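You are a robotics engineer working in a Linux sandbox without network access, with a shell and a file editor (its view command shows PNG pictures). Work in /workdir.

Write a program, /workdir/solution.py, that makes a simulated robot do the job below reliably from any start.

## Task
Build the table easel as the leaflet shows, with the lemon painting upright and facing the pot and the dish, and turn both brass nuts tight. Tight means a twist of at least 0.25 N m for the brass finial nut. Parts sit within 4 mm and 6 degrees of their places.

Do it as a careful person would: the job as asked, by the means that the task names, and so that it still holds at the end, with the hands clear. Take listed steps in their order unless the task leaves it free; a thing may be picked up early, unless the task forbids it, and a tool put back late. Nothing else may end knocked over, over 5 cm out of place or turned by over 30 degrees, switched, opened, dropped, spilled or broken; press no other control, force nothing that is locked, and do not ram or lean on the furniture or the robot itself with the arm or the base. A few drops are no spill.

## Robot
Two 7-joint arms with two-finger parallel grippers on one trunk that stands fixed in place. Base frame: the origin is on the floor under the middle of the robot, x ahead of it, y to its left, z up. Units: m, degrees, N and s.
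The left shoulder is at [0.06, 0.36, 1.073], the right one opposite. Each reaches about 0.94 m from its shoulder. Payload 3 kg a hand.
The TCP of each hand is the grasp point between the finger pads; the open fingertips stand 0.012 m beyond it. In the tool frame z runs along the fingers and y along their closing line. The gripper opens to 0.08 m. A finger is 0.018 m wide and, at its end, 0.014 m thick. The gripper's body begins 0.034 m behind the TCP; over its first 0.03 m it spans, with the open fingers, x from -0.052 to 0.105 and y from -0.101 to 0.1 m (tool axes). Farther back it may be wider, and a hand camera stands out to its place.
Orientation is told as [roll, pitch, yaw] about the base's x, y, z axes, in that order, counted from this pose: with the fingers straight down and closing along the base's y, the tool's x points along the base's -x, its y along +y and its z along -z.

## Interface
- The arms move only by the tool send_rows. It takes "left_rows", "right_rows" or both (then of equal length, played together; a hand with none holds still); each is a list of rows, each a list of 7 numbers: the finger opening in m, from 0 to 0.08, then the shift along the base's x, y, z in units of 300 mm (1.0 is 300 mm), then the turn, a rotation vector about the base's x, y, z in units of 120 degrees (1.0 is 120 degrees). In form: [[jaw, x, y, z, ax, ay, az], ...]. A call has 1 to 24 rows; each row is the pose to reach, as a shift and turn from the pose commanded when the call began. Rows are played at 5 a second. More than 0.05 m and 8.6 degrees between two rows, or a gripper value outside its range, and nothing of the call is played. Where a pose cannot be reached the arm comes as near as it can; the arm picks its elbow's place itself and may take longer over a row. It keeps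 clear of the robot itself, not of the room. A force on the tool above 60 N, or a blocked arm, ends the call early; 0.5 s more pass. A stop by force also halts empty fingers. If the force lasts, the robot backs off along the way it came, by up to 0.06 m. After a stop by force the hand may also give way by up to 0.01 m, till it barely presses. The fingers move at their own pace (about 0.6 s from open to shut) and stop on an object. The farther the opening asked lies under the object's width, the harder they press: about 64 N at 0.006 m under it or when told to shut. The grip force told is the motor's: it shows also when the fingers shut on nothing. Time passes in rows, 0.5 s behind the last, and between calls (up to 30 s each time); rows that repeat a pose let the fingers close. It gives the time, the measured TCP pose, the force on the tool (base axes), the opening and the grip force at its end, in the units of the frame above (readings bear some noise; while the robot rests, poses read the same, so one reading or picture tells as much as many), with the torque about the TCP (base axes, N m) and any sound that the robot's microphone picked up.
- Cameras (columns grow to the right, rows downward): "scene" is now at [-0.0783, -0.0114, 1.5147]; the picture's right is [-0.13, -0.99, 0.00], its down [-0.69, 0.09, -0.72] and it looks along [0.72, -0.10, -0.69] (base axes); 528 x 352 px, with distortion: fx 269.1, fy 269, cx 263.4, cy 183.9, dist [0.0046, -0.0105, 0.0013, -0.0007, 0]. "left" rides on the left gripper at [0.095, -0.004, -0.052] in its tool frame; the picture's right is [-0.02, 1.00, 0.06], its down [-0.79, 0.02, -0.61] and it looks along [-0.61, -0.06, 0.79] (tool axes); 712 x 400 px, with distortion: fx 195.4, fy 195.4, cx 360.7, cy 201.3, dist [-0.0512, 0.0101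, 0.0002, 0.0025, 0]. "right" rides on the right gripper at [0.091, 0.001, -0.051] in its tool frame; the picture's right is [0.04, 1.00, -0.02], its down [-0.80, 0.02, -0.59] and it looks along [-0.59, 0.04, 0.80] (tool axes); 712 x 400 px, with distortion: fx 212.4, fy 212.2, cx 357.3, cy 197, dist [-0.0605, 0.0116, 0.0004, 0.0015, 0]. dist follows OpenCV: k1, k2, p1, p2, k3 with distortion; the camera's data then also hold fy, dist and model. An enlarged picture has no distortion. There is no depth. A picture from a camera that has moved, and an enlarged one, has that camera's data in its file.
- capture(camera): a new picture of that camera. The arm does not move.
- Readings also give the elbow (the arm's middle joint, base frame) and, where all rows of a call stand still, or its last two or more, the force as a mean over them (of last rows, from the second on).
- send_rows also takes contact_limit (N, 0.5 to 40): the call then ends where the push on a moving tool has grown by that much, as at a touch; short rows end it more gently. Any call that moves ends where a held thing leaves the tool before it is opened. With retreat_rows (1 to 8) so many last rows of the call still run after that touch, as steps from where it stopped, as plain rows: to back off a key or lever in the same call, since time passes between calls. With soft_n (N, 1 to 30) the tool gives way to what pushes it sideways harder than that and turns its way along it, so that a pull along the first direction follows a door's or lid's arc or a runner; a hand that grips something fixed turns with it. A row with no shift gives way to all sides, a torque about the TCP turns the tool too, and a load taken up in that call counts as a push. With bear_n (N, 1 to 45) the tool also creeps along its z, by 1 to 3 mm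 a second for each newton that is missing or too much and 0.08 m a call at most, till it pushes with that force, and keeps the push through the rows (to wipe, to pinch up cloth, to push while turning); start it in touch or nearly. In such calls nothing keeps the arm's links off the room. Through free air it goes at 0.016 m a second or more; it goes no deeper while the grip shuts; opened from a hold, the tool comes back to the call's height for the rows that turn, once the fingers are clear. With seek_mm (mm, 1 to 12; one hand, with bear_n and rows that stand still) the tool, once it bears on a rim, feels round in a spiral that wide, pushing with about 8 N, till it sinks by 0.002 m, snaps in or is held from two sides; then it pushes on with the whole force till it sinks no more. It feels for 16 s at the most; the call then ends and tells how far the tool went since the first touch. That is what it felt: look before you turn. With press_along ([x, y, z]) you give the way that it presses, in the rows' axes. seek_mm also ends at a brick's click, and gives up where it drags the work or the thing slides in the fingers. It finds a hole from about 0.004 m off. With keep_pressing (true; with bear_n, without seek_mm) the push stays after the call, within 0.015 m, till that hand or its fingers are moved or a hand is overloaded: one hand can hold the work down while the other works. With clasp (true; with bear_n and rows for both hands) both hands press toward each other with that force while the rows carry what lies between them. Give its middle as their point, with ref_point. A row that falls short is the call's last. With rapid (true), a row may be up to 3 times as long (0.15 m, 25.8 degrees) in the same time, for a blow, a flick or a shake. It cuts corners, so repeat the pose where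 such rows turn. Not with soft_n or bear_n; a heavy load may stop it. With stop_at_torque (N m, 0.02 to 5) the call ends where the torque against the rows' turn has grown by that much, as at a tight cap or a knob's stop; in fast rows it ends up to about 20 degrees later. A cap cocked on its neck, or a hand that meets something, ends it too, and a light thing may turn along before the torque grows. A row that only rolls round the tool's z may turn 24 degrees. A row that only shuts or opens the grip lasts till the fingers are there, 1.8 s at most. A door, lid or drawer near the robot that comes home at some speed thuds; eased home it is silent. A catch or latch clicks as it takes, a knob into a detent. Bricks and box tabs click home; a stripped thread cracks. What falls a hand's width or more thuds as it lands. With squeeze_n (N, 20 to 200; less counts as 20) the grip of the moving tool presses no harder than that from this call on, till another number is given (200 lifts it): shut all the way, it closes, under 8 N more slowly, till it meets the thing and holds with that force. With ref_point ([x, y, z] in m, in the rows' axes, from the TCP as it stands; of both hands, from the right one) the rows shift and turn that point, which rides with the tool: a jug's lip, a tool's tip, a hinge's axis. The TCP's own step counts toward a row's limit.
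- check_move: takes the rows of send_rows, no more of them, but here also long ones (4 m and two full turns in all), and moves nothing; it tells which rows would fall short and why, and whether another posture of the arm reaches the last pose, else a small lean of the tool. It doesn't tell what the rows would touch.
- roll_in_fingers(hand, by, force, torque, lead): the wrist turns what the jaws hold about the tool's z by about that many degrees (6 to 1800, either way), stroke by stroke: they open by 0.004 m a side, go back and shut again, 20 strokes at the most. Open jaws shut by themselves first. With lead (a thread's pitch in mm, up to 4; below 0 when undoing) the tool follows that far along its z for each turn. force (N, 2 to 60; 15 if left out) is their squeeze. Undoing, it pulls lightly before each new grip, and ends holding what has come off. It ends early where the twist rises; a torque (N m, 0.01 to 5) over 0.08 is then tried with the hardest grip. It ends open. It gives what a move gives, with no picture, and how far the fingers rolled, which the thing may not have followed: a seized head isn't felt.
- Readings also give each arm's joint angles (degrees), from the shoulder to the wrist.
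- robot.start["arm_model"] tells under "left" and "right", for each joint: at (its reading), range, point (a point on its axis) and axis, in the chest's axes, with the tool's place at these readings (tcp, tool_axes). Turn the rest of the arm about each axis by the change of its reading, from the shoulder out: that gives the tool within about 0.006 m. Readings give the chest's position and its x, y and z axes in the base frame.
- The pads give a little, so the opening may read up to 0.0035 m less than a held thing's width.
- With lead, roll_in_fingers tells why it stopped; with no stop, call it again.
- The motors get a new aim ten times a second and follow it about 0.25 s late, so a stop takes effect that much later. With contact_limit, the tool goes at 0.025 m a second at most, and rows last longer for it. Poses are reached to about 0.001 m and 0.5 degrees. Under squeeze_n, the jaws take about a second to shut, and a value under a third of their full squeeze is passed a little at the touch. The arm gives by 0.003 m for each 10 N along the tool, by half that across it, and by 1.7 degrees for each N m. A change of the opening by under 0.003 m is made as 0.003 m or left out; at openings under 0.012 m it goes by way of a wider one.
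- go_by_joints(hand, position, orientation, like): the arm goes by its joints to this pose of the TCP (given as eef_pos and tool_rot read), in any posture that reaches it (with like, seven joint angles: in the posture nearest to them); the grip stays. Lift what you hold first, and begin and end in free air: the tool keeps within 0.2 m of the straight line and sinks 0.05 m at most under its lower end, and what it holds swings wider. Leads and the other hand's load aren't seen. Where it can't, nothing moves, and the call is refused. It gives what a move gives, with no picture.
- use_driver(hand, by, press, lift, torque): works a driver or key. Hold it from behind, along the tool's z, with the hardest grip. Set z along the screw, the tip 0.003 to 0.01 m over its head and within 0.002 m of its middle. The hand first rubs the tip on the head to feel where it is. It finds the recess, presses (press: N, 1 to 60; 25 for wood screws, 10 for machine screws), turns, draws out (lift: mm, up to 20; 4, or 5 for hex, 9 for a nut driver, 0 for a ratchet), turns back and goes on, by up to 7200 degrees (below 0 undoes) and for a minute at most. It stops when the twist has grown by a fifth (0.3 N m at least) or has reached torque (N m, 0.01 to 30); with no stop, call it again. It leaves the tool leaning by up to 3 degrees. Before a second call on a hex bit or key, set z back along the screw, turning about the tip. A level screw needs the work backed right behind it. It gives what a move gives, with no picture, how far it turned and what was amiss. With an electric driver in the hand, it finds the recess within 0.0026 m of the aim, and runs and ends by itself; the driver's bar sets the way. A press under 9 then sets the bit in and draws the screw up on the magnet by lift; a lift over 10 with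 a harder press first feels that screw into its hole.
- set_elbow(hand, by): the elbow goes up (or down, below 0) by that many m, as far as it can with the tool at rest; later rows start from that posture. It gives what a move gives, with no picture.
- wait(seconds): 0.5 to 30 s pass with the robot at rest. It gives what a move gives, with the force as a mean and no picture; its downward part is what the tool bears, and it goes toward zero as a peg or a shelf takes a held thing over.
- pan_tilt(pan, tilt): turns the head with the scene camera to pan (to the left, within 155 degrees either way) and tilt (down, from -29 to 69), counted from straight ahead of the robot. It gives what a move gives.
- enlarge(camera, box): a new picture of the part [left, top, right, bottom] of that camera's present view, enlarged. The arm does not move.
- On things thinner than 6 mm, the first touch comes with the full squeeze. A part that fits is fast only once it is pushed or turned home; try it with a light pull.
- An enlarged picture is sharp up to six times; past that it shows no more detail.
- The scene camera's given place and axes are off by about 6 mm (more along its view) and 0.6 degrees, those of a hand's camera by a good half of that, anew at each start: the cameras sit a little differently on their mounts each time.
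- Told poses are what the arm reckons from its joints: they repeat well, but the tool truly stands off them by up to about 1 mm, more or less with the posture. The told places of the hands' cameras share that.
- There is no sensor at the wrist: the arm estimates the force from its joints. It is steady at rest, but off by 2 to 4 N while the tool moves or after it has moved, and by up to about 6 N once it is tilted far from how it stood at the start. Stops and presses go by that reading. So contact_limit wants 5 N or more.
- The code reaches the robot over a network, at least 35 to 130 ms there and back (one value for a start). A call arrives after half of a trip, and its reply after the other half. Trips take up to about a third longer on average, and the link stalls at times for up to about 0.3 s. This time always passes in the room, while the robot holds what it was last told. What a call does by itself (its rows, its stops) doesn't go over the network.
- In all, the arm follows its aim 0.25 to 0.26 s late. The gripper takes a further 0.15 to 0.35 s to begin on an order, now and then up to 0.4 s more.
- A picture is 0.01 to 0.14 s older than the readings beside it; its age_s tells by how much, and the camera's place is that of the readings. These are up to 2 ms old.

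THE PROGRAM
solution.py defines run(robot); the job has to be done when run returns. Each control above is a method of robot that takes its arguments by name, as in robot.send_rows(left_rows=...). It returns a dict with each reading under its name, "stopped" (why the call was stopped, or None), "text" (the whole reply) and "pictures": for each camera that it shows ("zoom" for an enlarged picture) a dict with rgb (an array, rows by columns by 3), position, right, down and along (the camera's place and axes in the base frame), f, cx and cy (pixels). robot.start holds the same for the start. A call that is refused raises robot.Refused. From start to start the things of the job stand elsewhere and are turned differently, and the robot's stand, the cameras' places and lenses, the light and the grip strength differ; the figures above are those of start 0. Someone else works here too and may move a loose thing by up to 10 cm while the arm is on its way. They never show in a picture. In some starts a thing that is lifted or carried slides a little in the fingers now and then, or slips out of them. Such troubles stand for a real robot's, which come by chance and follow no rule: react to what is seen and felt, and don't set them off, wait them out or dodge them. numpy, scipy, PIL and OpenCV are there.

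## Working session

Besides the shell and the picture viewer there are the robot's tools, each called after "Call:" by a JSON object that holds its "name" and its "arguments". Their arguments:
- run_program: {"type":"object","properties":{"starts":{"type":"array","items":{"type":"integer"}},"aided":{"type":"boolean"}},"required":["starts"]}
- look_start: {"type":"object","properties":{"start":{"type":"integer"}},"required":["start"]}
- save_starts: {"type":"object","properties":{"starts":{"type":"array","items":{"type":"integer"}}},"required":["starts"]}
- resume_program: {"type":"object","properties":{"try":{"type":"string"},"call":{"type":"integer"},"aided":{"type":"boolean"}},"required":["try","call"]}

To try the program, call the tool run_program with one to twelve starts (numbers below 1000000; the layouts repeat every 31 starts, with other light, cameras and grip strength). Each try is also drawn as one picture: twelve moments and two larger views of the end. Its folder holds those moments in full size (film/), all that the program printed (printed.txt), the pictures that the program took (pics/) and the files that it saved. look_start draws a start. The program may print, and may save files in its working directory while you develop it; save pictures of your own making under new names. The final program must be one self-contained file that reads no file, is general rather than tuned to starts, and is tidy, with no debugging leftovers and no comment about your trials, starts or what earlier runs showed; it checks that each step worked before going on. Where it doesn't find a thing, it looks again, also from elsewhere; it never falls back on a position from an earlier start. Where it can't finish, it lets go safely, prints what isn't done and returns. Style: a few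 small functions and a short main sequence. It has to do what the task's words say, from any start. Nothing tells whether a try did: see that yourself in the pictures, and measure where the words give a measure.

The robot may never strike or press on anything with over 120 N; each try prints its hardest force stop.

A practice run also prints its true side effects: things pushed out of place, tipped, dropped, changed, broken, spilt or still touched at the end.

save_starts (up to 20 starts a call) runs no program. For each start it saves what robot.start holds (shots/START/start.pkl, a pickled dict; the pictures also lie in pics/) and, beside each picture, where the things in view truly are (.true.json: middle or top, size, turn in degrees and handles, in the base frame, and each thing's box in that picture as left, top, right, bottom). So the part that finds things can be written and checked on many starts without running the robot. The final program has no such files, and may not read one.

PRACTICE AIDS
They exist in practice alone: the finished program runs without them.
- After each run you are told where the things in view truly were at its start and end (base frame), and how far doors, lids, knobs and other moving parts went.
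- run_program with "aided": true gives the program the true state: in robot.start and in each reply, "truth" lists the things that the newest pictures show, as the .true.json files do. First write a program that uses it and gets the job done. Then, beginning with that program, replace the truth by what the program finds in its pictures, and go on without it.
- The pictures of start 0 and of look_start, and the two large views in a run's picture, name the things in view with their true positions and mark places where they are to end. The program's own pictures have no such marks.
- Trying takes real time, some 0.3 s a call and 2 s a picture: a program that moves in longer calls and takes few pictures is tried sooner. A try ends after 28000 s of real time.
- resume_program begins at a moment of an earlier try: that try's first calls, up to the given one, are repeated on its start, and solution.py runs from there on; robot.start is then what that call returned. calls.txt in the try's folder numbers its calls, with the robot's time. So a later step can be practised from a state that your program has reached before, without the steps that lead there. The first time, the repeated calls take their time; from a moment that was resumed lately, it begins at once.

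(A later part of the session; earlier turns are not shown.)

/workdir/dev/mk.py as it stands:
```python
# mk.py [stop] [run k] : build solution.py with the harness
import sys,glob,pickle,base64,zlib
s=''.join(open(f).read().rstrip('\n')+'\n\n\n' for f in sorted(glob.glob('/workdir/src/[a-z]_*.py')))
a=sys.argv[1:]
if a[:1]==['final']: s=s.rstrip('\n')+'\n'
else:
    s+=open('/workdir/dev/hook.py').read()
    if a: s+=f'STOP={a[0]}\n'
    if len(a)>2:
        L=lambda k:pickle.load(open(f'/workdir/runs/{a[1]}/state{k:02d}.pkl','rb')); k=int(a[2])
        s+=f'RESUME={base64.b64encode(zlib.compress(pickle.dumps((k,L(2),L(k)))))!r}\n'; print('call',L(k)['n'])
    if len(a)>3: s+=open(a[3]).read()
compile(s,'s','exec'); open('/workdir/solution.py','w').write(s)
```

```bash
cd /workdir; cat src/h_bench.py src/i_handle.py
```

```text
# ---------------------------------------------------------------- what is where

AREA = rect(0.62, 1.16, 0.74, 0.02)    # what the arms can reach of the table
HALVES = [rect(0.55, 0.62, 0.75, y) for y in (0.28, -0.26)]
KIT = ['rack', 'painting', 'ledge', 'clamp', 'rail', 'upright', 'upright', 'brace', 'brace',
       'dish', 'pot', 'nut', 'nut', 'peg', 'peg']
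IN_RACK = {'upright': (27.5, 33, 5), 'brace': (27.5, -25, 30)}
IN_STAND = 4
TOPPLED = {'upright': [X * 90], 'brace': [Y * 90, Y * -90], 'nut': [X * 90], 'pot': [X * 90]}


class Bench:
    """The robot's hands and cameras, and all that is known of the table and the things on it."""

    def __init__(self, robot):
        self.hands = [Hand(robot, name) for name in ('left', 'right')]
        robot.pan_tilt(pan=0, tilt=43)
        self.head = Camera(robot, 'scene')
        self.things, self.missing, self.fitted = [], [], {}
        self.level, self.scale = 0.74, 0.965 * MM

    def the(self, kind):
        return next(body for body in self.things if body.kind == kind)

    def besides(self, *bodies):
        return [body for body in self.things if body not in bodies]

    def other(self, hand):
        return self.hands[self.hands[0] is hand]

    def easel(self):
        return [self.the('base'), *self.fitted.values()]

    def loose(self):
        return [body for body in self.besides(*self.easel()) if body.kind in KIT]

    def on_table(self, kind, toppled=(0, 0, 0)):
        body = Body(kind, turn(toppled), self.scale)
        return body.copy(shift(0, 0, self.level - body.corners()[:, 2].min()) @ body.pose)

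    def travel(self, hand, goal):
        if apart(hand.aim, goal, 1, 1) > 1:
            poses = route(hand, goal, self.besides(hand.part), self.other(hand).bodies())
            if not poses:
                raise Trouble(f'the {hand.name} hand has no clear way')
            hand.follow(poses)

    def look(self, camera, points, margin=0.015):
        blinds = [body for hand in self.hands for body in hand.bodies()[:2 if hand.camera is camera else 4]]
        return camera.zoom(points, margin, blinds)

    def look_round(self):
        """Views of the whole table, more of them each time."""
        def halves(camera):
            return [self.look(camera, np.c_[half, [self.level] * 4], 0) for half in HALVES]

        for hand in self.hands:
            hand.jaw = 0.08
            self.travel(hand, hand.home)
        views = halves(self.head)
        yield views
        views = views + [view for hand in self.hands for view in halves(hand.camera)]
        yield views
        for hand in self.hands:
            self.travel(hand, tool_pose([0.7, 0.25 * hand.side, 1.18], -90 * hand.side, X * 10 * hand.side))
            views = views + halves(hand.camera)
            self.travel(hand, hand.home)
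        yield views


def guesses(bench, kind, views):
    """Where a thing may be, batch by batch: in the rack, standing on the table, toppled."""
    if kind in IN_RACK and 'rack' not in bench.missing:
        seats = [bench.the('rack').frame(*np.multiply(IN_RACK[kind], [x, y, 1])) for x in (-1, 1) for y in (-1, 1)]
        yield [Body(kind, seat @ turn(Z * angle), bench.scale) for seat in seats for angle in (0, 180)]
    for toppled in (0 * Z, *TOPPLED.get(kind, ())):
        model = bench.on_table(kind, toppled)
        model.pose = model.frame(0, 0, IN_STAND * (kind == 'painting'))
        yield candidates(model, views, AREA, 150)


def find(bench, kind, views):
    """Add a missing thing where the views show it."""
    def has_room(body):
        solid = [other for other in bench.things if other.kind not in ('stand', 'leaflet')
                 and not (other.kind == 'rack' and kind in IN_RACK)]
        return clear([body], solid, -2 * MM) and all(np.linalg.norm(body.middle() - other.middle()) > 0.015 for other in solid)

    body, score = None, 0
    for batch in guesses(bench, kind, views):
        best = best_of(list(itertools.islice(filter(has_room, batch), 8)), views, bench.things)
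        body, score = max((body, score), best, key=lambda each: each[1])
        if score > SURE:
            break
    if score > SEEN:
        if kind == 'upright':
            orient_upright(body, views, bench.things)
        if kind == 'painting':
            bench.things = [thing for thing in bench.things if thing.kind != 'stand']
            orient_painting(body, views, bench.things)
            bench.things.append(Body('stand', body.frame(0, 0, -IN_STAND), bench.scale))
        bench.things.append(body)
        bench.missing.remove(kind)


def find_base(bench, views):
    """Find the base in each view, and from that the kit's scale, the table's height and how the cameras sit."""
    model, from_head = bench.on_table('base'), [view for view in views if view.camera is bench.head]
    base, _ = best_of(candidates(model, from_head, AREA, 8, 3), from_head, (), [12, 12, 40], 2)
    for view in views:
        seeming = base.copy().doubt(16, [0.3, 0.3, 1])
        search(seeming, [view])
        view.pose = base.pose @ inv(seeming.pose) @ view.pose
    refine([base.doubt(30, [0, 0, 2])], [view for view in views if agreement(base, [view]) > 0.7], (), True)
    for view in views:
        view.pose = view.told @ view.camera.mount
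    if agreement(base, views) < 0.7:
        raise Trouble('the base is not to be seen')
    bench.things, bench.scale, bench.level = [base], base.scale, base.corners()[:, 2].min()


def find_room(bench, views):
    """Find the table by its near right corner, and the leaflet by its foot."""
    model = Body('table', shift(0, 0, bench.level), MM)
    ahead = [body for body in candidates(model, views, rect(0.3, 0.5, 0.5, -0.42), 40, 3) if body.pose[0, 0] > 0.9]
    table, _ = best_of(ahead[:4], views, (), [3, 3, 0], 1)
    leaflet = candidates(Body('leaflet', model.pose, MM), views, rect(0.2, 0.5, *table.point(460, 600)[:2]), 1, 2)[0]
    leaflet.pose = leaflet.pose @ turn(Z * (0 if leaflet.pose[0, 1] > 0 else 180))
    bench.things += [table, leaflet]


def free_spots(bench, near, radius, avoid):
    """Bare places on the table for a thing of this radius, the roomy and near ones first."""
    spots = np.array([(x, y, bench.level) for x in np.arange(0.48, 0.82, 0.02) for y in np.arange(-0.5, 0.5, 0.02)])
    spots = spots[bench.the('table').local(spots)[:, :2].min(1) * MM > radius + 0.015]
    hulls = [cv2.convexHull(body.corners()[:, :2].astype(np.float32)) for body in avoid if body.kind != 'table']
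    room = np.array([min(-cv2.pointPolygonTest(hull, spot[:2], True) for hull in hulls) for spot in spots]) - radius
    merit = np.minimum(room, 0.05) - 0.1 * np.linalg.norm(spots - near, axis=1) - 0.1 * spots[:, 0]
    chosen = []
    for index in np.argsort(-merit):
        if room[index] > 0.008 and all(np.linalg.norm(spots[index] - spot) > 0.07 for spot in chosen):
            chosen.append(spots[index])
    return chosen


def touch_table(bench):
    """The table's height, as the shut fingertips feel it."""
    spot = free_spots(bench, np.array([0.55, 0, bench.level]), 0.02, bench.things)[0]
    hand = bench.hands[int(spot[1] < 0)]
    site = Site(shift(*spot), bench.things)
    poses = [tool_pose(spot + 0.03 * Z, heading * hand.side) for heading in range(0, -180, -30)]
    above = max(poses, key=lambda pose: site.allows(hand, pose, 0, 0.02))
    hand.jaw = 0
    bench.travel(hand, above)
    if not hand.feel(shift(0, 0, -0.045) @ above):
        raise Trouble('the table is not to be felt')
    level = at(hand.pose, TIP * Z)[2]
    hand.move(above @ BACK)
    return level


def survey(bench):
    """Find everything, and settle the heights and the cameras' mounts."""
    *_, views = bench.look_round()
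    find_base(bench, views)
    find_room(bench, views)
    bench.missing = list(KIT)
    for kind in KIT:
        find(bench, kind, views)
    rise = touch_table(bench) - bench.level
    bench.level += rise
    for each in (*views, *bench.things):
        each.pose = shift(0, 0, rise) @ each.pose
    parts = [bench.the('base').doubt([3, 3, 0], [0, 0, 2]), *(standing(body, 3) for body in bench.loose())]
    refine(parts, views, bench.things, True, (5, 3, 2))
    bench.scale = parts[0].scale


def review(bench):
    """Look over the table, and search from more sides for what is missing or no longer where it was."""
    base = bench.the('base')
    for views in bench.look_round():
        refine([base.doubt([3, 3, 0], [0, 0, 1])], views, bench.things)
        gone = [body for body in (base, *bench.loose()) if agreement(body, views, bench.things) < SEEN]
        if not gone and not bench.missing:
            return
    if base in gone:
        base.pose = best_of([base.copy(), *candidates(base, views, AREA, 8, 2)], views, (), [4, 4, 0])[0].pose
        gone.remove(base)
    bench.things = bench.besides(*gone)
    bench.missing += [body.kind for body in gone]
    for kind in sorted(bench.missing, key=KIT.index):
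        find(bench, kind, views)


# ---------------------------------------------------------------- handling parts

def measure(bench, bodies, views):
    """Fit the bodies to the views, each within its doubt."""
    for body in bodies:
        search(body, views, bench.things)
    refine(bodies, views, bench.things)
    for body in bodies:
        if agreement(body, views, bench.things) < GLIMPSED:
            raise Trouble(f'the {body.kind} is not where it should be')


def held(hand, slack=1.0):
    """The hand's part, doubted by as much as it may have slid between the pads."""
    return hand.part.doubt(np.multiply([3, 1.5, 3], slack), np.multiply([0.5, 3, 0.5], slack), at(hand.pose), hand.pose)


def widest_jaw(bench, hand, tool, part):
    """The opening that leaves the fingers as much room toward the part as toward its neighbours."""
    width = width_of(part, inv(part.pose) @ tool)
    for room in (0.01, 0.007, 0.005, 0.003):
        if clear(hand.bodies(tool, width + 3 * room)[:2], bench.besides(part), HAIR):
            return min(width + 2 * room, 0.08)
    return width + 0.004


def take(bench, hand, part, grip):
    """Look at a part again from close by, and shut the fingers on it."""
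    bench.travel(bench.other(hand), bench.other(hand).home)
    hand.jaw = 0.08
    bench.travel(hand, part.pose @ grip @ BACK)
    measure(bench, [standing(part, [4, 4, 0])], [bench.look(hand.camera, part.corners(), 0.025)])
    tool = part.pose @ grip
    hand.jaw = widest_jaw(bench, hand, tool, part)
    hand.follow(between(hand.aim, tool @ BACK, 10, 5) + [tool @ BACK] * 3)
    if hand.feel(tool):
        raise Trouble(f'the fingers met something on their way to the {part.kind}')
    hand.shut_on(part, width_of(part, grip))


def lift(bench, part, hold):
    part.pose = hold.pose
    take(bench, hold.hand, part, hold.grip)
    hold.hand.move(LIFT @ hold.hand.aim, 4)


def let_go(bench, hand):
    hand.open(widest_jaw(bench, hand, hand.pose, hand.part))
    hand.move(hand.aim @ BACK, 8)


def set_down(bench, hand, pose):
    """Stand the held part on the table."""
    part = hand.part
    bench.travel(hand, LIFT @ pose @ hand.grip)
    measure(bench, [held(hand)], [bench.look(camera, part.corners(), 0.025) for camera in (hand.camera, bench.head)])
    hand.move(shift(0, 0, 0.012) @ pose @ hand.grip)
    if not hand.feel(shift(0, 0, -0.012) @ pose @ hand.grip):
        raise Trouble(f'the {part.kind} did not meet the table')
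    let_go(bench, hand)


def site_of(bench, part):
    return Site(part.pose, bench.besides(part), ALIKE[part.kind])


def put_aside(bench, part, near, avoid=(), next_hold=None):
    """Move a part to a bare place on the table, turned so that it is easy to take up again."""
    model, source, grips = bench.on_table(part.kind), site_of(bench, part), grips_of(part)
    radius = np.linalg.norm(model.corners()[:, :2], axis=1).max()
    for spot in free_spots(bench, near, radius, [*bench.besides(part), *avoid])[:8]:
        plans = []
        for yaw in ROUND:
            site = Site(upright_at([*spot[:2], 0], yaw) @ model.pose, bench.besides(part), ALIKE[part.kind])
            now = best_hold(bench.hands, part, grips, site, source)
            later = next_hold(site) if now and next_hold else now
            if later:
                plans.append((now.cost + later.cost, yaw, now, site.poses[0]))
        if plans:
            _, _, hold, pose = min(plans)
            lift(bench, part, hold)
            return set_down(bench, hold.hand, pose)
    raise Trouble(f'no hand can take the {part.kind} as it lies')


def lane_to(bench, goal, strain, obstacles, spared):
    """The base, step by step, on a clear way to an easy stance near the goal."""
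    base, table = bench.the('base'), bench.the('table')
    offsets = itertools.product(np.arange(-2, 6) * 0.015, np.arange(-10, 13) * 0.015, range(-40, 25, 8))
    ends = [(np.linalg.norm([2 * x, y, 0.003 * angle]), moved(goal, np.array([x, y, 0, 0, 0, angle]))) for x, y, angle in offsets]
    shares = np.linspace(0, 1, 19)[1:]
    for _, end in sorted(ends, key=lambda each: each[0] + 0.05 * strain(each[1])):
        step = step_to(base.pose, end) * [1, 1, 0, 0, 0, 1]
        easel = [body.copy(moved(body.pose, step, base.point())) for body in bench.easel()]
        if table.local(at(end))[0] > 65 and clear(easel[:1], obstacles, 0.007) and clear(easel, spared, 0.01):
            for timing in itertools.product((shares, (2 * shares).clip(0, 1), (2 * shares - 1).clip(0)), repeat=3):
                lane = [base.copy(moved(base.pose, step * [x, y, 0, 0, 0, angle])) for x, y, angle in zip(*timing)]
                if clear(lane, obstacles, 0.004):
                    return lane
    raise Trouble('there is no room to slide the base')


def slide_base(bench, goal, strain=lambda pose: 0, spared=()):
    """Clear a lane, and slide the base along it by the wood between its recesses."""
    base = bench.the('base')
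    small = [body for body in bench.loose() if body.kind in ('peg', 'nut', 'pot', 'dish') and body not in spared]
    lane = lane_to(bench, goal, strain, bench.besides(bench.the('table'), bench.the('leaflet'), *bench.easel(), *small), spared)
    path = [body.pose for body in lane]
    for body in small:
        if not clear(lane, [body], 0.009):
            put_aside(bench, body, body.point(), lane)
    around = bench.besides(*bench.easel())
    hold = best_hold(bench.hands, base, grips_of(base), site_of(bench, base), Site(path[-1], around))
    if not hold:
        raise Trouble('no hand can take the base')
    _, hand, grip, _ = hold
    take(bench, hand, base, grip)
    stops = [hand.aim, *(moved(hand.aim, step_to(hand.aim, pose @ grip) * [1, 1, 0, 0, 0, 1]) for pose in path)]
    hand.follow([pose for a, b in zip(stops, stops[1:]) for pose in between(a, b, 6, 2)], contact_limit=20)
    let_go(bench, hand)
    review(bench)
    if apart(base.pose, path[-1], 10, 5) > 1:
        raise Trouble('the base did not follow the hand')


def easy_hold(bench, part, obstacles, lean=60):
    site = Site(part.pose, obstacles)
    grips = grips_of(part, lambda grip: tilt_of(part.pose @ grip @ DOWN) < lean)
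    return best_hold(bench.hands, part, grips, site, site)


def make_room(bench, part):
    """Slide the easel out of the way of the hand that is to take a part."""
    hold = easy_hold(bench, part, bench.besides(part, *bench.easel()))
    if not hold:
        raise Trouble(f'no hand can take the {part.kind} as it lies')
    tool = part.pose @ hold.grip
    arm = [body for pose in (tool, tool @ BACK, LIFT @ LIFT @ tool) for body in hold.hand.bodies(pose, 0.08)]
    slide_base(bench, bench.the('base').pose, spared=[part, *arm])


def pull_rack(bench):
    """Draw the rack a little nearer by one of the braces in it."""
    rack = bench.the('rack')
    inside = [body for body in bench.loose() if body.kind in IN_RACK and body.nears(rack, 0)]
    for brace in (body for body in inside if body.kind == 'brace'):
        site = site_of(bench, brace)
        hold = best_hold(bench.hands, brace, grips_of(brace), site, site)
        if hold:
            _, hand, grip, _ = hold
            pull = shift(*unit((hand.shoulder - rack.point()) * [1, 1, 0]) * 0.035)
            lane = [rack.copy(pull @ rack.pose)]
            for body in bench.loose():
                if body not in (rack, *inside) and not clear(lane, [body], 0.006):
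                    put_aside(bench, body, body.point(), lane)
            take(bench, hand, brace, grip)
            hand.move(pull @ hand.aim, 3, contact_limit=15)
            let_go(bench, hand)
            for body in {rack, *inside} - {brace}:
                body.pose = pull @ body.pose
            return
```

```bash
cd /workdir; cat src/d_fit.py src/e_find.py; ls runs
```

```text
# ---------------------------------------------------------------- fitting models to pictures

VIEW_SPREAD = np.repeat([0.4 * MM, 0.06], 3)
MOUNT_SPREAD = np.repeat([4 * MM, 0.5], 3)
SCALE_SPREAD = 0.04


class Body:
    """A part: its model, the size of a model's mm, its pose on what carries it, and how far it may be off."""

    def __init__(self, kind, pose, scale):
        self.kind, self.shape, self.scale = kind, SHAPES[kind], scale
        self.carrier, self.offset = None, pose
        self.pivot, self.spread = pose[:3, 3], np.zeros((6, 6))

    @property
    def pose(self):
        return self.carrier.pose @ self.offset if self.carrier else self.offset

    @pose.setter
    def pose(self, pose):
        self.offset = inv(self.carrier.pose) @ pose if self.carrier else pose

    def ride_on(self, carrier):
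        self.carrier, self.pose = carrier, self.pose

    def doubt(self, mm, degrees, pivot=None, axes=None):
        """Set the spread of the pose, along and about the axes (the part's own, if none are given)."""
        axes = (self.pose if axes is None else axes)[:3, :3]
        self.pivot = at(self.pose) if pivot is None else pivot
        self.spread = np.zeros((6, 6))
        self.spread[:3, :3] = axes * np.asarray(mm) * MM
        self.spread[3:, 3:] = axes * np.asarray(degrees)
        return self

    def frame(self, x=0.0, y=0.0, z=0.0):
        """The pose of a point of the model."""
        return self.pose @ shift(x * self.scale, y * self.scale, z * self.scale)

    def point(self, x=0.0, y=0.0, z=0.0):
        return at(self.pose, np.array([x, y, z]) * self.scale)

    def local(self, points):
        return (points - self.pose[:3, 3]) @ self.pose[:3, :3] / self.scale

    def corners(self):
        return at(self.pose, self.shape.corners * self.scale)

    def copy(self, pose=None):
        return Body(self.kind, self.pose if pose is None else pose, self.scale)

    def middle(self):
        return self.point(*self.shape.middle)

    def clearance(self, other):
        """About how far the other body's edges keep outside this one."""
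        relative = inv(self.pose) @ other.pose
        points = at(relative, other.shape.wire * other.scale).T / self.scale
        return self.scale * min((normals @ points - offsets[:, None]).max(0).min()
                                for normals, offsets in self.shape.solids)

    def nears(self, other, gap):
        distance = np.linalg.norm(self.middle() - other.middle())
        return (distance < self.shape.radius * self.scale + other.shape.radius * other.scale + gap
                and (other.clearance(self) < gap or self.clearance(other) < gap))

    def hides(self, eye, points, margin):
        """Which points lie behind this body, grown by the margin (mm)."""
        start = self.local(eye)
        rays = self.local(points) - start
        hidden = np.zeros(len(points), bool)
        for normals, offsets in self.shape.solids:
            rate = normals @ rays.T + 1e-9
            reach = (offsets + margin - normals @ start)[:, None] / rate
            enter = np.where(rate < 0, reach, 0).max(0)
            leave = np.where(rate >= 0, reach, 1).min(0)
            hidden |= enter < np.minimum(leave, 1)
        return hidden

    def outline(self, view, others=()):
        """The edge points that a view shows: place, pixel, pixel normal and pixels moved per m."""
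        points, tangent, normal1, normal2, bevel, smooth = np.split(self.shape.edges, [3, 6, 9, 12, 13], 1)
        sight = unit(self.local(view.eye) - points)
        facing = np.c_[(sight * normal1).sum(1), (sight * normal2).sum(1)]
        rim = (facing.max(1) > 0) & (facing.min(1) <= 0)
        seen = np.where(smooth[:, 0] > 0, rim, rim | (facing.min(1) > 0.12))
        both = normal1 + normal2
        out = unit(np.cross(tangent, sight))
        out = np.where(rim[:, None], out * np.sign((out * both).sum(1, keepdims=True)), unit(both))
        points = points + bevel * (out - both / (1 + (normal1 * normal2).sum(1, keepdims=True)))
        points, tangent = at(self.pose, points[seen] * self.scale), tangent[seen] @ self.pose[:3, :3].T
        keep = view.shows(points) & ~self.hides(view.eye, points, -0.6)
        for other in (*others, *view.blinds):
            if other is not self and keep.any():
                keep[keep] = ~other.hides(view.eye, points[keep], 0.4)
        _, spaced = np.unique(view.project(points[keep]) // 4 @ [1, 1000], return_index=True)
        points, tangent = points[keep][spaced], tangent[keep][spaced]
        pixels = view.project(points)
        rates = np.stack([view.project(points + axis * 1e-5) - pixels for axis in (X, Y, Z)], 2) * 1e5
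        normals = unit(np.einsum('nij,nj->ni', rates, tangent))[:, ::-1] * [1, -1]
        return points, pixels, normals, np.einsum('ni,nij->nj', normals, rates)


def clear(bodies, obstacles, gap):
    return not any(body.nears(other, gap) for body in bodies for other in obstacles)


class View:
    """An undistorted picture, with the camera's pose and the arms that stand in it."""

    def __init__(self, picture, camera, blinds=()):
        self.camera, self.blinds = camera, blinds
        self.rgb = cv2.GaussianBlur(np.asarray(picture['rgb'], np.float32), (0, 0), 0.7)
        self.focal, self.centre = picture['f'], np.array([picture['cx'], picture['cy']])
        self.size = np.array(self.rgb.shape[1::-1])
        self.told = shift(*picture['position'])
        self.told[:3, :3] = np.c_[picture['right'], picture['down'], picture['along']]
        self.pose = self.told @ camera.mount

    @property
    def eye(self):
        return self.pose[:3, 3]

    def error(self):
        return step_to(np.eye(4), inv(self.told @ self.camera.mount) @ self.pose)

    def project(self, points):
        local = (points - self.eye) @ self.pose[:3, :3]
        return local[..., :2] / np.maximum(local[..., 2:], 1e-3) * self.focal + self.centre

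    def shows(self, points, border=3):
        pixels = self.project(points)
        return ((pixels > border) & (pixels < self.size - 1 - border)).all(-1)

    def on_level(self, pixels, height):
        """Where the rays through the pixels meet a level plane."""
        flat = (np.asarray(pixels) - self.centre) / self.focal
        rays = flat @ self.pose[:3, :2].T + self.pose[:3, 2]
        return self.eye + rays * (height - self.eye[2]) / np.minimum(rays[..., 2:], -1e-3)

    def colours(self, pixels, image=None):
        return cv2.remap(self.rgb if image is None else image, pixels.astype(np.float32), None,
                         cv2.INTER_LINEAR, borderMode=cv2.BORDER_REPLICATE)

    def contrast(self, pixels, normals, radius):
        """The strength (0 to 1) of edges at each pixel's distance along the normals."""
        line = pixels[:, None] + normals[:, None] * np.arange(-radius - 1, radius + 2)[:, None]
        tangents = (normals[:, ::-1] * [1, -1])[:, None]
        strip = np.sqrt(np.array([self.colours(line + tangents * k) for k in (-2, -1, 0, 1, 2)]) + 10)
        strip -= 0.5 * strip.mean(3, keepdims=True)
        across = np.linalg.norm((strip[:, :, 2:] - strip[:, :, :-2]).mean(0), axis=2)
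        along = np.linalg.norm((strip[3:] - strip[:2]).sum(0)[:, 1:-1] / 3, axis=2)
        return across / (across + 0.35) * np.clip(1 - 4 * (along / (across + 0.05)) ** 2, 0, 1)


def motion_rates(points, rates, pivot):
    """Pixels moved per m of shift and per degree of turn about the pivot."""
    return np.c_[rates, np.radians(np.cross(points - pivot, rates))]


def search(body, views, others=()):
    """Move the body to where, within its doubt, its outline lies on the strongest edges."""
    tables = []
    for view in views:
        points, pixels, normals, rates = body.outline(view, others)
        if len(points):
            rates = motion_rates(points, rates, body.pivot) @ body.spread
            radius = int(np.clip(3 * np.linalg.norm(rates, axis=1).max(), 6, 120))
            tables.append((rates, view.contrast(pixels, normals, radius) ** 2, radius))
    if not tables:
        return
    stacked = np.vstack([rates for rates, _, _ in tables])
    _, gains, directions = np.linalg.svd(np.vstack([stacked / np.sqrt(len(stacked)), np.eye(6)]), False)
    random = np.random.default_rng(0)
    steps = np.vstack([np.zeros(6), random.normal(size=(1500, 6))])
    for blur in np.geomspace(max(gains[0] / 5, 1.5), 1, 6):
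        scores = -0.002 * (steps ** 2).sum(1)
        for rates, table, radius in tables:
            table = cv2.GaussianBlur(cv2.dilate(table, np.ones((1, int(blur) | 1))), (0, 1), blur * 0.7)
            index = np.clip(np.rint(steps @ rates.T).astype(int) + radius, 0, 2 * radius)
            scores += table[np.arange(len(table)), index].sum(1) / len(stacked)
        best = steps[np.argsort(-scores)[:30]]
        jitter = random.normal(size=(600, 6)) * np.minimum(0.6 * blur / gains, 0.5) @ directions
        steps = np.vstack([best, np.repeat(best, 20, axis=0) + jitter])
    body.pose = moved(body.pose, body.spread @ best[0], body.pivot)


def match(body, view, others, radius):
    """For each point of the outline: how many pixels off the nearest clear edge lies, and its strength."""
    points, pixels, normals, rates = body.outline(view, others)
    if not len(points):
        return points, rates, np.zeros(0), np.zeros(0)
    table = view.contrast(pixels, normals, radius + 1)
    before, here, after = table[:, :-2], table[:, 1:-1], table[:, 2:]
    offsets = np.arange(-radius, radius + 1)
    peaks = here * (here >= before) * (here > after)
    best = np.arange(len(points)), (peaks * np.exp(-(offsets / radius) ** 2)).argmax(1)
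    fraction = (after - before)[best] / np.maximum(2 * (2 * here - before - after)[best], 1e-6)
    return points, rates, offsets[best[1]] + np.clip(fraction, -0.5, 0.5), peaks[best]


def agreement(body, views, others=()):
    """The share of the body's outline that lies on edges in the pictures."""
    found = [match(body, view, others, 3) for view in views]
    hits = np.concatenate([(np.abs(offset) < 1.6) * np.clip(strength * 5 - 0.6, 0, 1)
                           for _, _, offset, strength in found])
    return hits.sum() / max(len(hits), 20)


def refine(bodies, views, others=(), calibrate=False, radii=(6, 4, 3, 3, 2)):
    """Least squares on the bodies' poses and the views' small errors; to calibrate, on mounts and scale too."""
    cameras = list(dict.fromkeys(view.camera for view in views)) if calibrate else []
    blocks = {key: slice(6 * i, 6 * i + 6) for i, key in enumerate([*bodies, *views, *cameras])}
    total = np.concatenate([np.zeros(6 * len(bodies)), *(view.error() / VIEW_SPREAD for view in views),
                            *(step_to(np.eye(4), camera.mount) / MOUNT_SPREAD for camera in cameras), [0]])
    for radius in radii:
        normal, right = np.eye(len(total)), -total
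        for body, view in itertools.product(bodies, views):
            points, rates, offset, strength = match(body, view, {*bodies, *others}, radius)
            rows = np.zeros((len(points), len(total)))
            rows[:, blocks[body]] = motion_rates(points, rates, body.pivot) @ body.spread
            own = -motion_rates(points, rates, view.eye) @ np.kron(np.eye(2), view.pose[:3, :3])
            rows[:, blocks[view]] = own * VIEW_SPREAD
            if calibrate:
                rows[:, blocks[view.camera]] = own * MOUNT_SPREAD
                rows[:, -1] = ((points - at(body.pose)) * rates).sum(1) * SCALE_SPREAD
            weight = strength ** 2 / (1 + (offset / (0.3 * radius)) ** 2) ** 2
            normal, right = normal + rows.T * weight @ rows, right + rows.T @ (weight * offset)
        step = np.linalg.solve(normal, right)
        total = total + step
        for body in bodies:
            body.pose = moved(body.pose, body.spread @ step[blocks[body]], body.pivot)
            body.scale *= 1 + step[-1] * SCALE_SPREAD
        for view in views:
            change = step[blocks[view.camera]] * MOUNT_SPREAD if calibrate else 0
            view.pose = view.pose @ moved(np.eye(4), step[blocks[view]] * VIEW_SPREAD + change)
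        for camera in cameras:
            camera.mount = camera.mount @ moved(np.eye(4), step[blocks[camera]] * MOUNT_SPREAD)


# ---------------------------------------------------------------- finding parts

CELL = 2 * MM
SEEN = 0.5        # the share of a part's outline that has to show where the part is said to be
SURE = 0.7        # the share that ends a search
GLIMPSED = 0.3    # the same from close by, where faint edges are blurred


def edge_maps(views, grid, height):
    """How clearly the views agree on an edge in each cell of a level plane, for 12 directions."""
    points = np.dstack([grid, np.full(grid.shape[:2], height)]).astype(np.float32)
    total, count = 0, 1
    for view in views:
        flat = np.sqrt(view.colours(view.project(points)) + 10)
        flat -= 0.5 * flat.mean(2, keepdims=True)
        doubled = ((cv2.Sobel(flat, -1, 1, 0) - 1j * cv2.Sobel(flat, -1, 0, 1)) ** 2).sum(2)
        seen = view.shows(points, 5)
        total, count = total + seen * doubled / (np.abs(doubled) + 4), count + seen
    return [(total / count * np.exp(-2j * np.radians(15 * k))).real.clip(0).astype(np.float32) for k in range(12)]


def candidates(body, views, area, count, slack=1):
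    """Copies of the body in the likeliest poses that it takes by sliding and turning within the area."""
    points, tangent, normal1, normal2, _, smooth = np.split(body.shape.edges, [3, 6, 9, 12, 13], 1)
    sharp = (smooth[:, 0] == 0) | (normal1 @ body.pose[2, :3] * (normal2 @ body.pose[2, :3]) <= 0)
    points, tangent = at(body.pose, points * body.scale), tangent @ body.pose[:3, :3].T
    chosen = np.random.default_rng(0).permutation(np.flatnonzero(sharp & (np.abs(tangent[:, 2]) < 0.05)))[:90]
    heights = points[chosen, 2].round(3)
    directions = np.degrees(np.arctan2(tangent[chosen, 1], tangent[chosen, 0]))
    arms = points[chosen] - body.point()
    reach = int(np.linalg.norm(arms[:, :2], axis=1).max() / CELL) + 1
    rows, columns = (np.ptp(area, axis=0) / CELL).astype(int)
    grid = area.min(0) + (np.moveaxis(np.indices((rows + 2 * reach, columns + 2 * reach)), 0, 2) - reach) * CELL
    maps = {height: [cv2.GaussianBlur(m, (0, 0), 0.6 * slack) for m in edge_maps(views, grid, height)]
            for height in set(heights)}
    found, period = [], 360 // len(ALIKE[body.kind]) if tilt_of(body.pose) < 10 else 360
    for first in range(0, period, 90):
        best, best_yaw = np.zeros((2, rows, columns), np.float32)
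        for yaw in np.arange(first, min(first + 90, period), min(15, np.degrees((1 + slack) / reach))):
            cells = np.rint(at(turn(Z * yaw), arms)[:, :2] / CELL).astype(int) + reach
            score = sum(maps[height][round((direction + yaw) / 15) % 12][i:i + rows, j:j + columns]
                        for height, direction, (i, j) in zip(heights, directions, cells))
            best_yaw[score > best], best = yaw, np.maximum(best, score)
        peaks = np.argwhere((best == cv2.dilate(best, np.ones((7, 7)))) & (best > 0))
        found += [(-best[i, j], *grid[i + reach, j + reach] - body.point()[:2], best_yaw[i, j]) for i, j in peaks]
    return [body.copy(moved(body.pose, np.array([x, y, 0, 0, 0, yaw]))) for _, x, y, yaw in sorted(found)[:count]]


def standing(body, mm, degrees=3):
    """Doubt the pose of a thing that stands on something level; an upright may lean a little."""
    lean = 0.5 * (body.kind == 'upright')
    return body.doubt(np.multiply(mm, [1, 1, 0.3]), [lean, lean, degrees], axes=np.eye(4))


def best_of(guesses, views, others, mm=1.5, degrees=3):
    """The guess that agrees best with the pictures once it is fitted to them, and how well it does."""
    for guess in guesses:
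        search(standing(guess, mm, degrees), views, others)
    return max([(None, 0), *((guess, agreement(guess, views, others)) for guess in guesses)], key=lambda x: x[1])


def face_colours(body, side, xs, zs, views, others):
    """The colours on a grid of the body's front (side -1) or back (1), in each view that shows that face."""
    points = at(body.pose, [np.array([x, side * body.shape.corners[:, 1].max(), z]) * body.scale for x in xs for z in zs])
    return [view.colours(view.project(points[None]))[0] for view in views
            if side * unit(view.eye - points[0]) @ body.pose[:3, 1] > 0.25 and view.shows(points).all()
            and not any(other.hides(view.eye, points, 0).any() for other in (*others, *view.blinds))]


def orient_upright(upright, views, others):
    """Turn an upright's model so that its cross hole lies where the pictures show a dark spot."""
    def spot(angle):
        turned, levels = upright.copy(upright.pose @ turn(Z * angle)), PEG_LEVEL + np.array([-10, 0, 10])
        return np.mean([0, *(np.log((below + above).sum() / hole.sum() / 2) for side in (-1, 1)
                             for below, hole, above in face_colours(turned, side, [0], levels, views, others))])
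    upright.pose = upright.pose @ turn(Z * max((0, 90), key=spot))


def orient_painting(painting, views, others):
    """Turn the painting's model so that its front is the face with the lemons, not the plain one."""
    votes = sum(side if np.log((colours[:, 2] + 10) / (colours[:, 0] + 10)).std() > 0.22 else -side for side in (-1, 1)
                for colours in face_colours(painting, side, range(-48, 49, 3), range(26, 80, 3), views, others))
    painting.pose = painting.pose @ turn(Z * (180 if votes > 0 else 0))


002_start1
004_start2
005_start2
007_start2
007_start21
008_start21
009_start21
010_start21
011_start100
011_start101
011_start102
011_start103
011_start104
011_start93
011_start94
011_start95
011_start96
011_start97
011_start98
011_start99
012_start103
013_start105
013_start106
013_start107
013_start108
013_start109
013_start110
013_start111
013_start112
013_start113
013_start114
014_start4
014_start8
015_start4
016_start4
017_start8
018_start8
019_start8
020_start8
021_start8
022_start8
023_start8
024_start8
```

```bash
cd /workdir/dev; python mk.py 99
```

```text
(no output)
```

Call:
{"name": "run_program", "arguments": {"starts": [8,4,9,16], "aided": true}}

```text
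start 8: the program ran to its end; ended at 434 s after 255 calls; force stops 0; side effects: easel post is still touched; picture: runs/025_start8/film.png
truly, at the start (base frame, m): easel base middle [0.744, -0.038, 0.759], turned -88.0 degrees; easel upright middle [0.75, -0.23, 0.859], turned 68.0 degrees; easel brace middle [0.697, -0.208, 0.79], turned -112.0 degrees; ledge peg middle [0.596, -0.292, 0.75], turned 33.0 degrees; easel upright middle [0.729, -0.281, 0.859], turned -21.0 degrees; easel brace middle [0.676, -0.259, 0.79], turned -112.0 degrees; ledge peg middle [0.566, -0.228, 0.75], turned -74.0 degrees; easel ledge middle [0.772, 0.132, 0.754], turned -9.0 degrees; lemon painting middle [0.618, 0.243, 0.793], turned 118.0 degrees; dark clamp bar middle [0.828, 0.204, 0.753], turned -7.0 degrees; easel head rail middle [0.837, 0.295, 0.752], turned -7.0 degrees; blue water pot middle [0.648, -0.351, 0.766], turned -1.0 degrees; white paint dish middle [0.882, -0.363, 0.755], turned 11.0 degrees; brass finial nut middle [0.549, -0.311, 0.752], turned -60.0 degrees; brass finial nut middle [0.558, -0.157, 0.752], turned -98.0 degrees; parts block middle [0.709, -0.243, 0.761], turned -112.0 degrees
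truly, at the end (base frame, m): easel base middle [0.638, -0.02, 0.759], turned -105.0 degrees; easel upright middle [0.643, -0.098, 0.859], turned 76.0 degrees; easel brace middle [0.678, -0.108, 0.787], turned -105.0 degrees; ledge peg middle [0.596, -0.292, 0.75], turned 33.0 degrees; easel upright middle [0.683, 0.046, 0.859], turned 73.0 degrees; easel brace middle [0.717, 0.036, 0.787], turned -105.0 degrees; ledge peg middle [0.677, 0.047, 0.823], turned -105.0 degrees; easel ledge middle [0.772, 0.132, 0.754], turned -9.0 degrees; lemon painting middle [0.618, 0.243, 0.793], turned 118.0 degrees; dark clamp bar middle [0.828, 0.204, 0.753], turned -7.0 degrees; easel head rail middle [0.837, 0.295, 0.752], turned -7.0 degrees; blue water pot middle [0.648, -0.351, 0.766], turned -1.0 degrees; white paint dish middle [0.882, -0.363, 0.755], turned 11.0 degrees; brass finial nut middle [0.549, -0.311, 0.752], turned -60.0 degrees; brass finial nut middle [0.522, -0.38, 0.752], turned -146.0 degrees; slotted block middle [0.618, 0.243, 0.756], turned -62.0 degrees
Stopped: the left hand has no clear way. Not fitted: peg, peg, ledge, painting, clamp, rail, nut, nut, dish, pot

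start 4: the program ran to its end; ended at 503 s after 285 calls; force stops 0; side effects: easel post is still touched; picture: runs/025_start4/film.png
truly, at the start (base frame, m): easel base middle [0.773, -0.005, 0.753], turned -79.0 degrees; easel upright middle [0.774, -0.187, 0.85], turned 76.0 degrees; easel brace middle [0.72, -0.174, 0.783], turned -104.0 degrees; ledge peg middle [0.593, -0.322, 0.744], turned -153.0 degrees; easel upright middle [0.761, -0.239, 0.85], turned 76.0 degrees; easel brace middle [0.707, -0.226, 0.783], turned -104.0 degrees; ledge peg middle [0.569, -0.142, 0.744], turned -45.0 degrees; easel ledge middle [0.775, 0.137, 0.748], turned 9.0 degrees; lemon painting middle [0.631, 0.186, 0.786], turned 99.0 degrees; dark clamp bar middle [0.777, 0.219, 0.747], turned -9.0 degrees; easel head rail middle [0.74, 0.289, 0.746], turned -22.0 degrees; blue water pot middle [0.72, -0.365, 0.759], turned 29.0 degrees; white paint dish middle [0.675, -0.302, 0.749], turned -27.0 degrees; brass finial nut middle [0.628, -0.07, 0.746], turned -88.0 degrees; brass finial nut middle [0.829, -0.307, 0.746], turned -109.0 degrees; slotted block middle [0.631, 0.186, 0.75], turned -81.0 degrees
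truly, at the end (base frame, m): easel base middle [0.638, -0.021, 0.753], turned -103.0 degrees; easel upright middle [0.645, -0.097, 0.85], turned 77.0 degrees; easel brace middle [0.679, -0.104, 0.78], turned -103.0 degrees; ledge peg middle [0.674, 0.045, 0.815], turned -103.0 degrees; easel upright middle [0.68, 0.043, 0.85], turned 77.0 degrees; easel brace middle [0.712, 0.036, 0.78], turned -103.0 degrees; ledge peg middle [0.564, -0.421, 0.744], turned -90.0 degrees; easel ledge middle [0.775, 0.137, 0.748], turned 9.0 degrees; lemon painting middle [0.631, 0.186, 0.786], turned 99.0 degrees; dark clamp bar middle [0.777, 0.219, 0.747], turned -9.0 degrees; easel head rail middle [0.74, 0.289, 0.746], turned -22.0 degrees; blue water pot middle [0.72, -0.365, 0.759], turned 29.0 degrees; white paint dish middle [0.675, -0.302, 0.749], turned -27.0 degrees; brass finial nut middle [0.56, -0.24, 0.746], turned -85.0 degrees; brass finial nut middle [0.829, -0.307, 0.746], turned -109.0 degrees; slotted block middle [0.631, 0.186, 0.75], turned -81.0 degrees
Stopped: the right hand has no clear way. Not fitted: peg, peg, ledge, painting, clamp, rail, nut, nut, dish, pot

start 9: the program ran to its end; ended at 416 s after 224 calls; force stops 0; side effects: easel post is still touched; picture: runs/025_start9/film.png
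truly, at the start (base frame, m): easel base middle [0.745, -0.046, 0.749], turned -71.0 degrees; easel upright middle [0.813, -0.227, 0.848], turned 77.0 degrees; easel brace middle [0.758, -0.213, 0.781], turned -103.0 degrees; ledge peg middle [0.663, -0.271, 0.741], turned -21.0 degrees; easel upright middle [0.8, -0.28, 0.848], turned 77.0 degrees; easel brace middle [0.745, -0.267, 0.781], turned -103.0 degrees; ledge peg middle [0.578, -0.224, 0.741], turned -92.0 degrees; easel ledge middle [0.783, 0.125, 0.744], turned 2.0 degrees; lemon painting middle [0.593, 0.234, 0.783], turned 97.0 degrees; dark clamp bar middle [0.752, 0.236, 0.744], turned 4.0 degrees; easel head rail middle [0.759, 0.346, 0.743], turned -11.0 degrees; blue water pot middle [0.683, -0.356, 0.756], turned -1.0 degrees; white paint dish middle [0.901, -0.307, 0.745], turned -11.0 degrees; brass finial nut middle [0.601, -0.271, 0.743], turned -137.0 degrees; brass finial nut middle [0.565, -0.112, 0.743], turned -47.0 degrees; slotted block middle [0.593, 0.234, 0.746], turned -83.0 degrees
truly, at the end (base frame, m): easel base middle [0.639, -0.02, 0.749], turned -103.0 degrees; easel upright middle [0.646, -0.098, 0.848], turned 77.0 degrees; easel brace middle [0.68, -0.105, 0.777], turned -103.0 degrees; ledge peg middle [0.663, -0.271, 0.741], turned -21.0 degrees; easel upright middle [0.681, 0.046, 0.848], turned 78.0 degrees; easel brace middle [0.714, 0.037, 0.777], turned -103.0 degrees; ledge peg middle [0.675, 0.047, 0.813], turned -102.0 degrees; easel ledge middle [0.783, 0.125, 0.744], turned 2.0 degrees; lemon painting middle [0.593, 0.234, 0.783], turned 97.0 degrees; dark clamp bar middle [0.752, 0.236, 0.744], turned 4.0 degrees; easel head rail middle [0.759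, 0.346, 0.743], turned -11.0 degrees; blue water pot middle [0.683, -0.356, 0.756], turned -1.0 degrees; white paint dish middle [0.901, -0.307, 0.745], turned -11.0 degrees; brass finial nut middle [0.601, -0.271, 0.743], turned -137.0 degrees; brass finial nut middle [0.54, -0.32, 0.743], turned -48.0 degrees; slotted block middle [0.593, 0.234, 0.746], turned -83.0 degrees
Stopped: the right hand has no clear way. Not fitted: peg, peg, ledge, painting, clamp, rail, nut, nut, dish, pot

start 16: the program ran to its end; ended at 653 s after 409 calls; force stops 0; side effects: none; picture: runs/025_start16/film.png
truly, at the start (base frame, m): easel base middle [0.741, -0.103, 0.742], turned -115.0 degrees; easel upright middle [0.811, -0.299, 0.837], turned 169.0 degrees; easel brace middle [0.758, -0.291, 0.772], turned -99.0 degrees; ledge peg middle [0.595, -0.099, 0.734], turned -140.0 degrees; easel upright middle [0.803, -0.351, 0.837], turned 81.0 degrees; easel brace middle [0.75, -0.342, 0.772], turned -99.0 degrees; ledge peg middle [0.56, -0.313, 0.734], turned -6.0 degrees; easel ledge middle [0.777, 0.08, 0.738], turned -8.0 degrees; lemon painting middle [0.631, 0.183, 0.775], turned 68.0 degrees; dark clamp bar middle [0.842, 0.128, 0.737], turned -15.0 degrees; easel head rail middle [0.791, 0.222, 0.736], turned 8.0 degrees; blue water pot middle [0.652, -0.344, 0.749], turned -15.0 degrees; white paint dish middle [0.571, -0.177, 0.739], turned 6.0 degrees; brass finial nut middle [0.881, -0.337, 0.736], turned -105.0 degrees; brass finial nut middle [0.579, -0.361, 0.736], turned -107.0 degrees; slotted block middle [0.631, 0.183, 0.74], turned -112.0 degrees
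truly, at the end (base frame, m): easel base middle [0.627, -0.052, 0.742], turned -140.0 degrees; easel upright middle [0.588, -0.115, 0.837], turned -140.0 degrees; easel brace middle [0.638, -0.458, 0.756], turned 39.0 degrees; ledge peg middle [0.616, -0.261, 0.734], turned 120.0 degrees; easel upright middle [0.695, -0.025, 0.837], turned 40.0 degrees; easel brace middle [0.717, -0.051, 0.768], turned -140.0 degrees; ledge peg middle [0.56, -0.313, 0.734], turned -6.0 degrees; easel ledge middle [0.777, 0.08, 0.738], turned -8.0 degrees; lemon painting middle [0.631, 0.183, 0.775], turned 68.0 degrees; dark clamp bar middle [0.842, 0.128, 0.737], turned -15.0 degrees; easel head rail middle [0.791, 0.222, 0.736], turned 8.0 degrees; blue water pot middle [0.652, -0.344, 0.749], turned -15.0 degrees; white paint dish middle [0.538, -0.44, 0.739], turned -22.0 degrees; brass finial nut middle [0.881, -0.337, 0.736], turned -105.0 degrees; brass finial nut middle [0.579, -0.361, 0.736], turned -107.0 degrees; parts block middle [0.775, -0.32, 0.744], turned -100.0 degrees
Stopped: the brace does not go in. Not fitted: brace, peg, peg, ledge, painting, clamp, rail, nut, nut, dish, pot
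```

```bash
cd /workdir/runs; sed -n '/== 8/,$p' 025_start8/log.txt | cut -c1-260
```

```text
 181   324 == 8 fit peg -1 real 373 cpu 22
 185   330   meas | peg [ 2.4 -0.7  0.   0.   0.  -0.4] a95T[ 1.  -1.3 -0.1]t0
 187   337   feel left False short [ 0.9 -1.6  0.2] F [-0.2, -1.4, -1.4]
 188   338  grip left peg 18.7/19.9 [ -1.7 -15.4  11.7] [ 15.6   9.4 -33.6   0. ] 63.0
 193   348   meas | peg [ 1.8  0.3 -0.  -0.2 -0.1 -0.1] a77,59T[ 2.8 -1.1  0.2]t0
 197   350   meas | peg [-2.4  0.9  0.4  0.2  0.5  0. ] a71,88T[-0.1 -0.8  0.2]t1 | upr [-0.4 -0.6  0.3  0.4 -0.1 -1.9] a66,88T[-0.9 -1.  -0.4]t0
 199   361   feel right False short [-0.2  0.2  0.4] F [0.4, 0.7, 1.8]
 200   362  grip right upright 16.0/16.0 [ -0.4   0.1 186.1] [163.3   1.5   4.7  -0. ] 64.0
 203   364   meas | peg [ 0.  -0.2  0.4  0.   0.1  0. ] a79,0T[ 0.9 -0.9  0.6]t0 | upr [-1.1 -1.5  0.3 -0.4  0.1  1.3] a77,81T[-0.7 -1.2 -0.4]t0
 208   371   line [ 0.3 -0.7  0. ] [-0.3  0.4  0. ] [ 0.3 -0.3  0. ] [-0.7  0.1 -0.1] [ 0.5  0.3 -0.1]
 209   373    > send_rows stopped in row 7 (left hand): the force on the tool changed by as much as was asked; the commanded pose now lies on the row's line, as far along as the tool got
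 209   373   feel left True short [ 8.6 -3.6 -0.7] F [0.8, -1.1, 0.0]
 209   373  advance peg from [ 0.5 -2.2  0.3 -0.  -0.  -0.1] to 11 got 3.0
 215   380   line [-0.4 -0.2  0.1] [0.1 0.4 0.1] [-0.2 -0.3  0.1] [ 0.2  0.7 -0.4] [ 0.  -0.7  0.1]
 216   382    > send_rows stopped in row 7 (left hand): the force on the tool changed by as much as was asked; the commanded pose now lies on the row's line, as far along as the tool got
 216   382   feel left True short [ 7.9 -2.6 -0.1] F [0.0, -1.0, -1.2]
 216   382  advance peg from [ 0.  -2.9 -0.1  0.1 -0.2  0.1] to 11 got 3.3
 222   389   line [-0.1 -0.7 -0.1] [ 0.1  0.4 -0.1] [-0.2  0.5  0.4] [-0.1 -0.7 -0.2] [ 0.1 -0.  -0.2]
 223   391    > send_rows stopped in row 7 (left hand): the force on the tool changed by as much as was asked; the commanded pose now lies on the row's line, as far along as the tool got
 223   391   feel left True short [ 7.6 -1.9  0. ] F [0.7, -0.3, 0.8]
 223   391  advance peg from [ 0.1 -2.1 -0.6  0.4  0.1 -0.2] to 11 got 3.5
 227   393   meas | peg [ 0.6  0.5 -0.4 -0.1  0.2  0.5] a90,30T[ 1.1 -0.9  0.7]t1 | upr [ 1.4  0.   0.  -0.4 -0.1  1.3] a86,83T[-0.5 -0.5 -0.4]t1
 232   399   line [-0.7  0.1 -0.3] [0.7 0.  0.2] [-0.7 -0.1  0.2] [ 0.1 -0.3 -0.3] [0.5 0.3 0.2]
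 233   402    > send_rows stopped in row 8 (left hand): the force on the tool changed by as much as was asked; the commanded pose now lies on the row's line, as far along as the tool got
 233   402   feel left True short [ 8.9 -2.4  1. ] F [0.2, -0.3, -1.0]
 233   402  advance peg from [ 0.5 -3.2  0.3  0.2 -0.2  0.2] to 11 got 2.8
 236   405   line [-0.4 -0.4  0.1] [-0.2  0.   0.1]
 237   407    > send_rows stopped in row 7 (left hand): the force on the tool changed by as much as was asked; the commanded pose now lies on the row's line, as far along as the tool got
 237   407   feel left True short [ 9.6 -1.3  0.9] F [-2.5, -1.5, -1.1]
 237   407  advance peg from [ 0.4 -2.4  0.   0.1 -0.2  0.1] to 11 got 1.0
 241   411   line [ 0.1 -0.4 -0.1] [-0.8 -0.1 -0.1] [0.2 0.2 0.4]
 242   413   feel left False short [ 3.2 -1.1 -0.8] F [-10.2, 3.2, 0.4]
 243   414   feel left False short [ 4.5 -1.2 -1. ] F [-14.7, 5.0, 0.8]
 244   415   feel left False short [ 3.6 -1.2 -1. ] F [-12.6, 3.9, 1.5]
 245   416  advance peg from [-0.4 -2.2  0.2  0.1  0.2  0.4] to 11 got 11.9
 251   427   feel left False short [5.3 0.  0.6] F [-14.0, 2.0, -2.5]
 252   428   feel left True short [ 9.3 -0.3  1.7] F [-24.1, 4.6, -2.2]
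 252   428  advance peg from [-0.2  5.1  1.1  0.6 -0.  -0.1] to 29.5 got 25.5
 253   430 !! TROUBLE left hand: the arm fell short ['fit', 'push_home', 'move', 'follow']
 253   430  free_hands
 255   434 !! TROUBLE the left hand has no clear way ['run', 'attempt', 'free_hands', 'travel']
 255   434 END real 559 cpu 24
```

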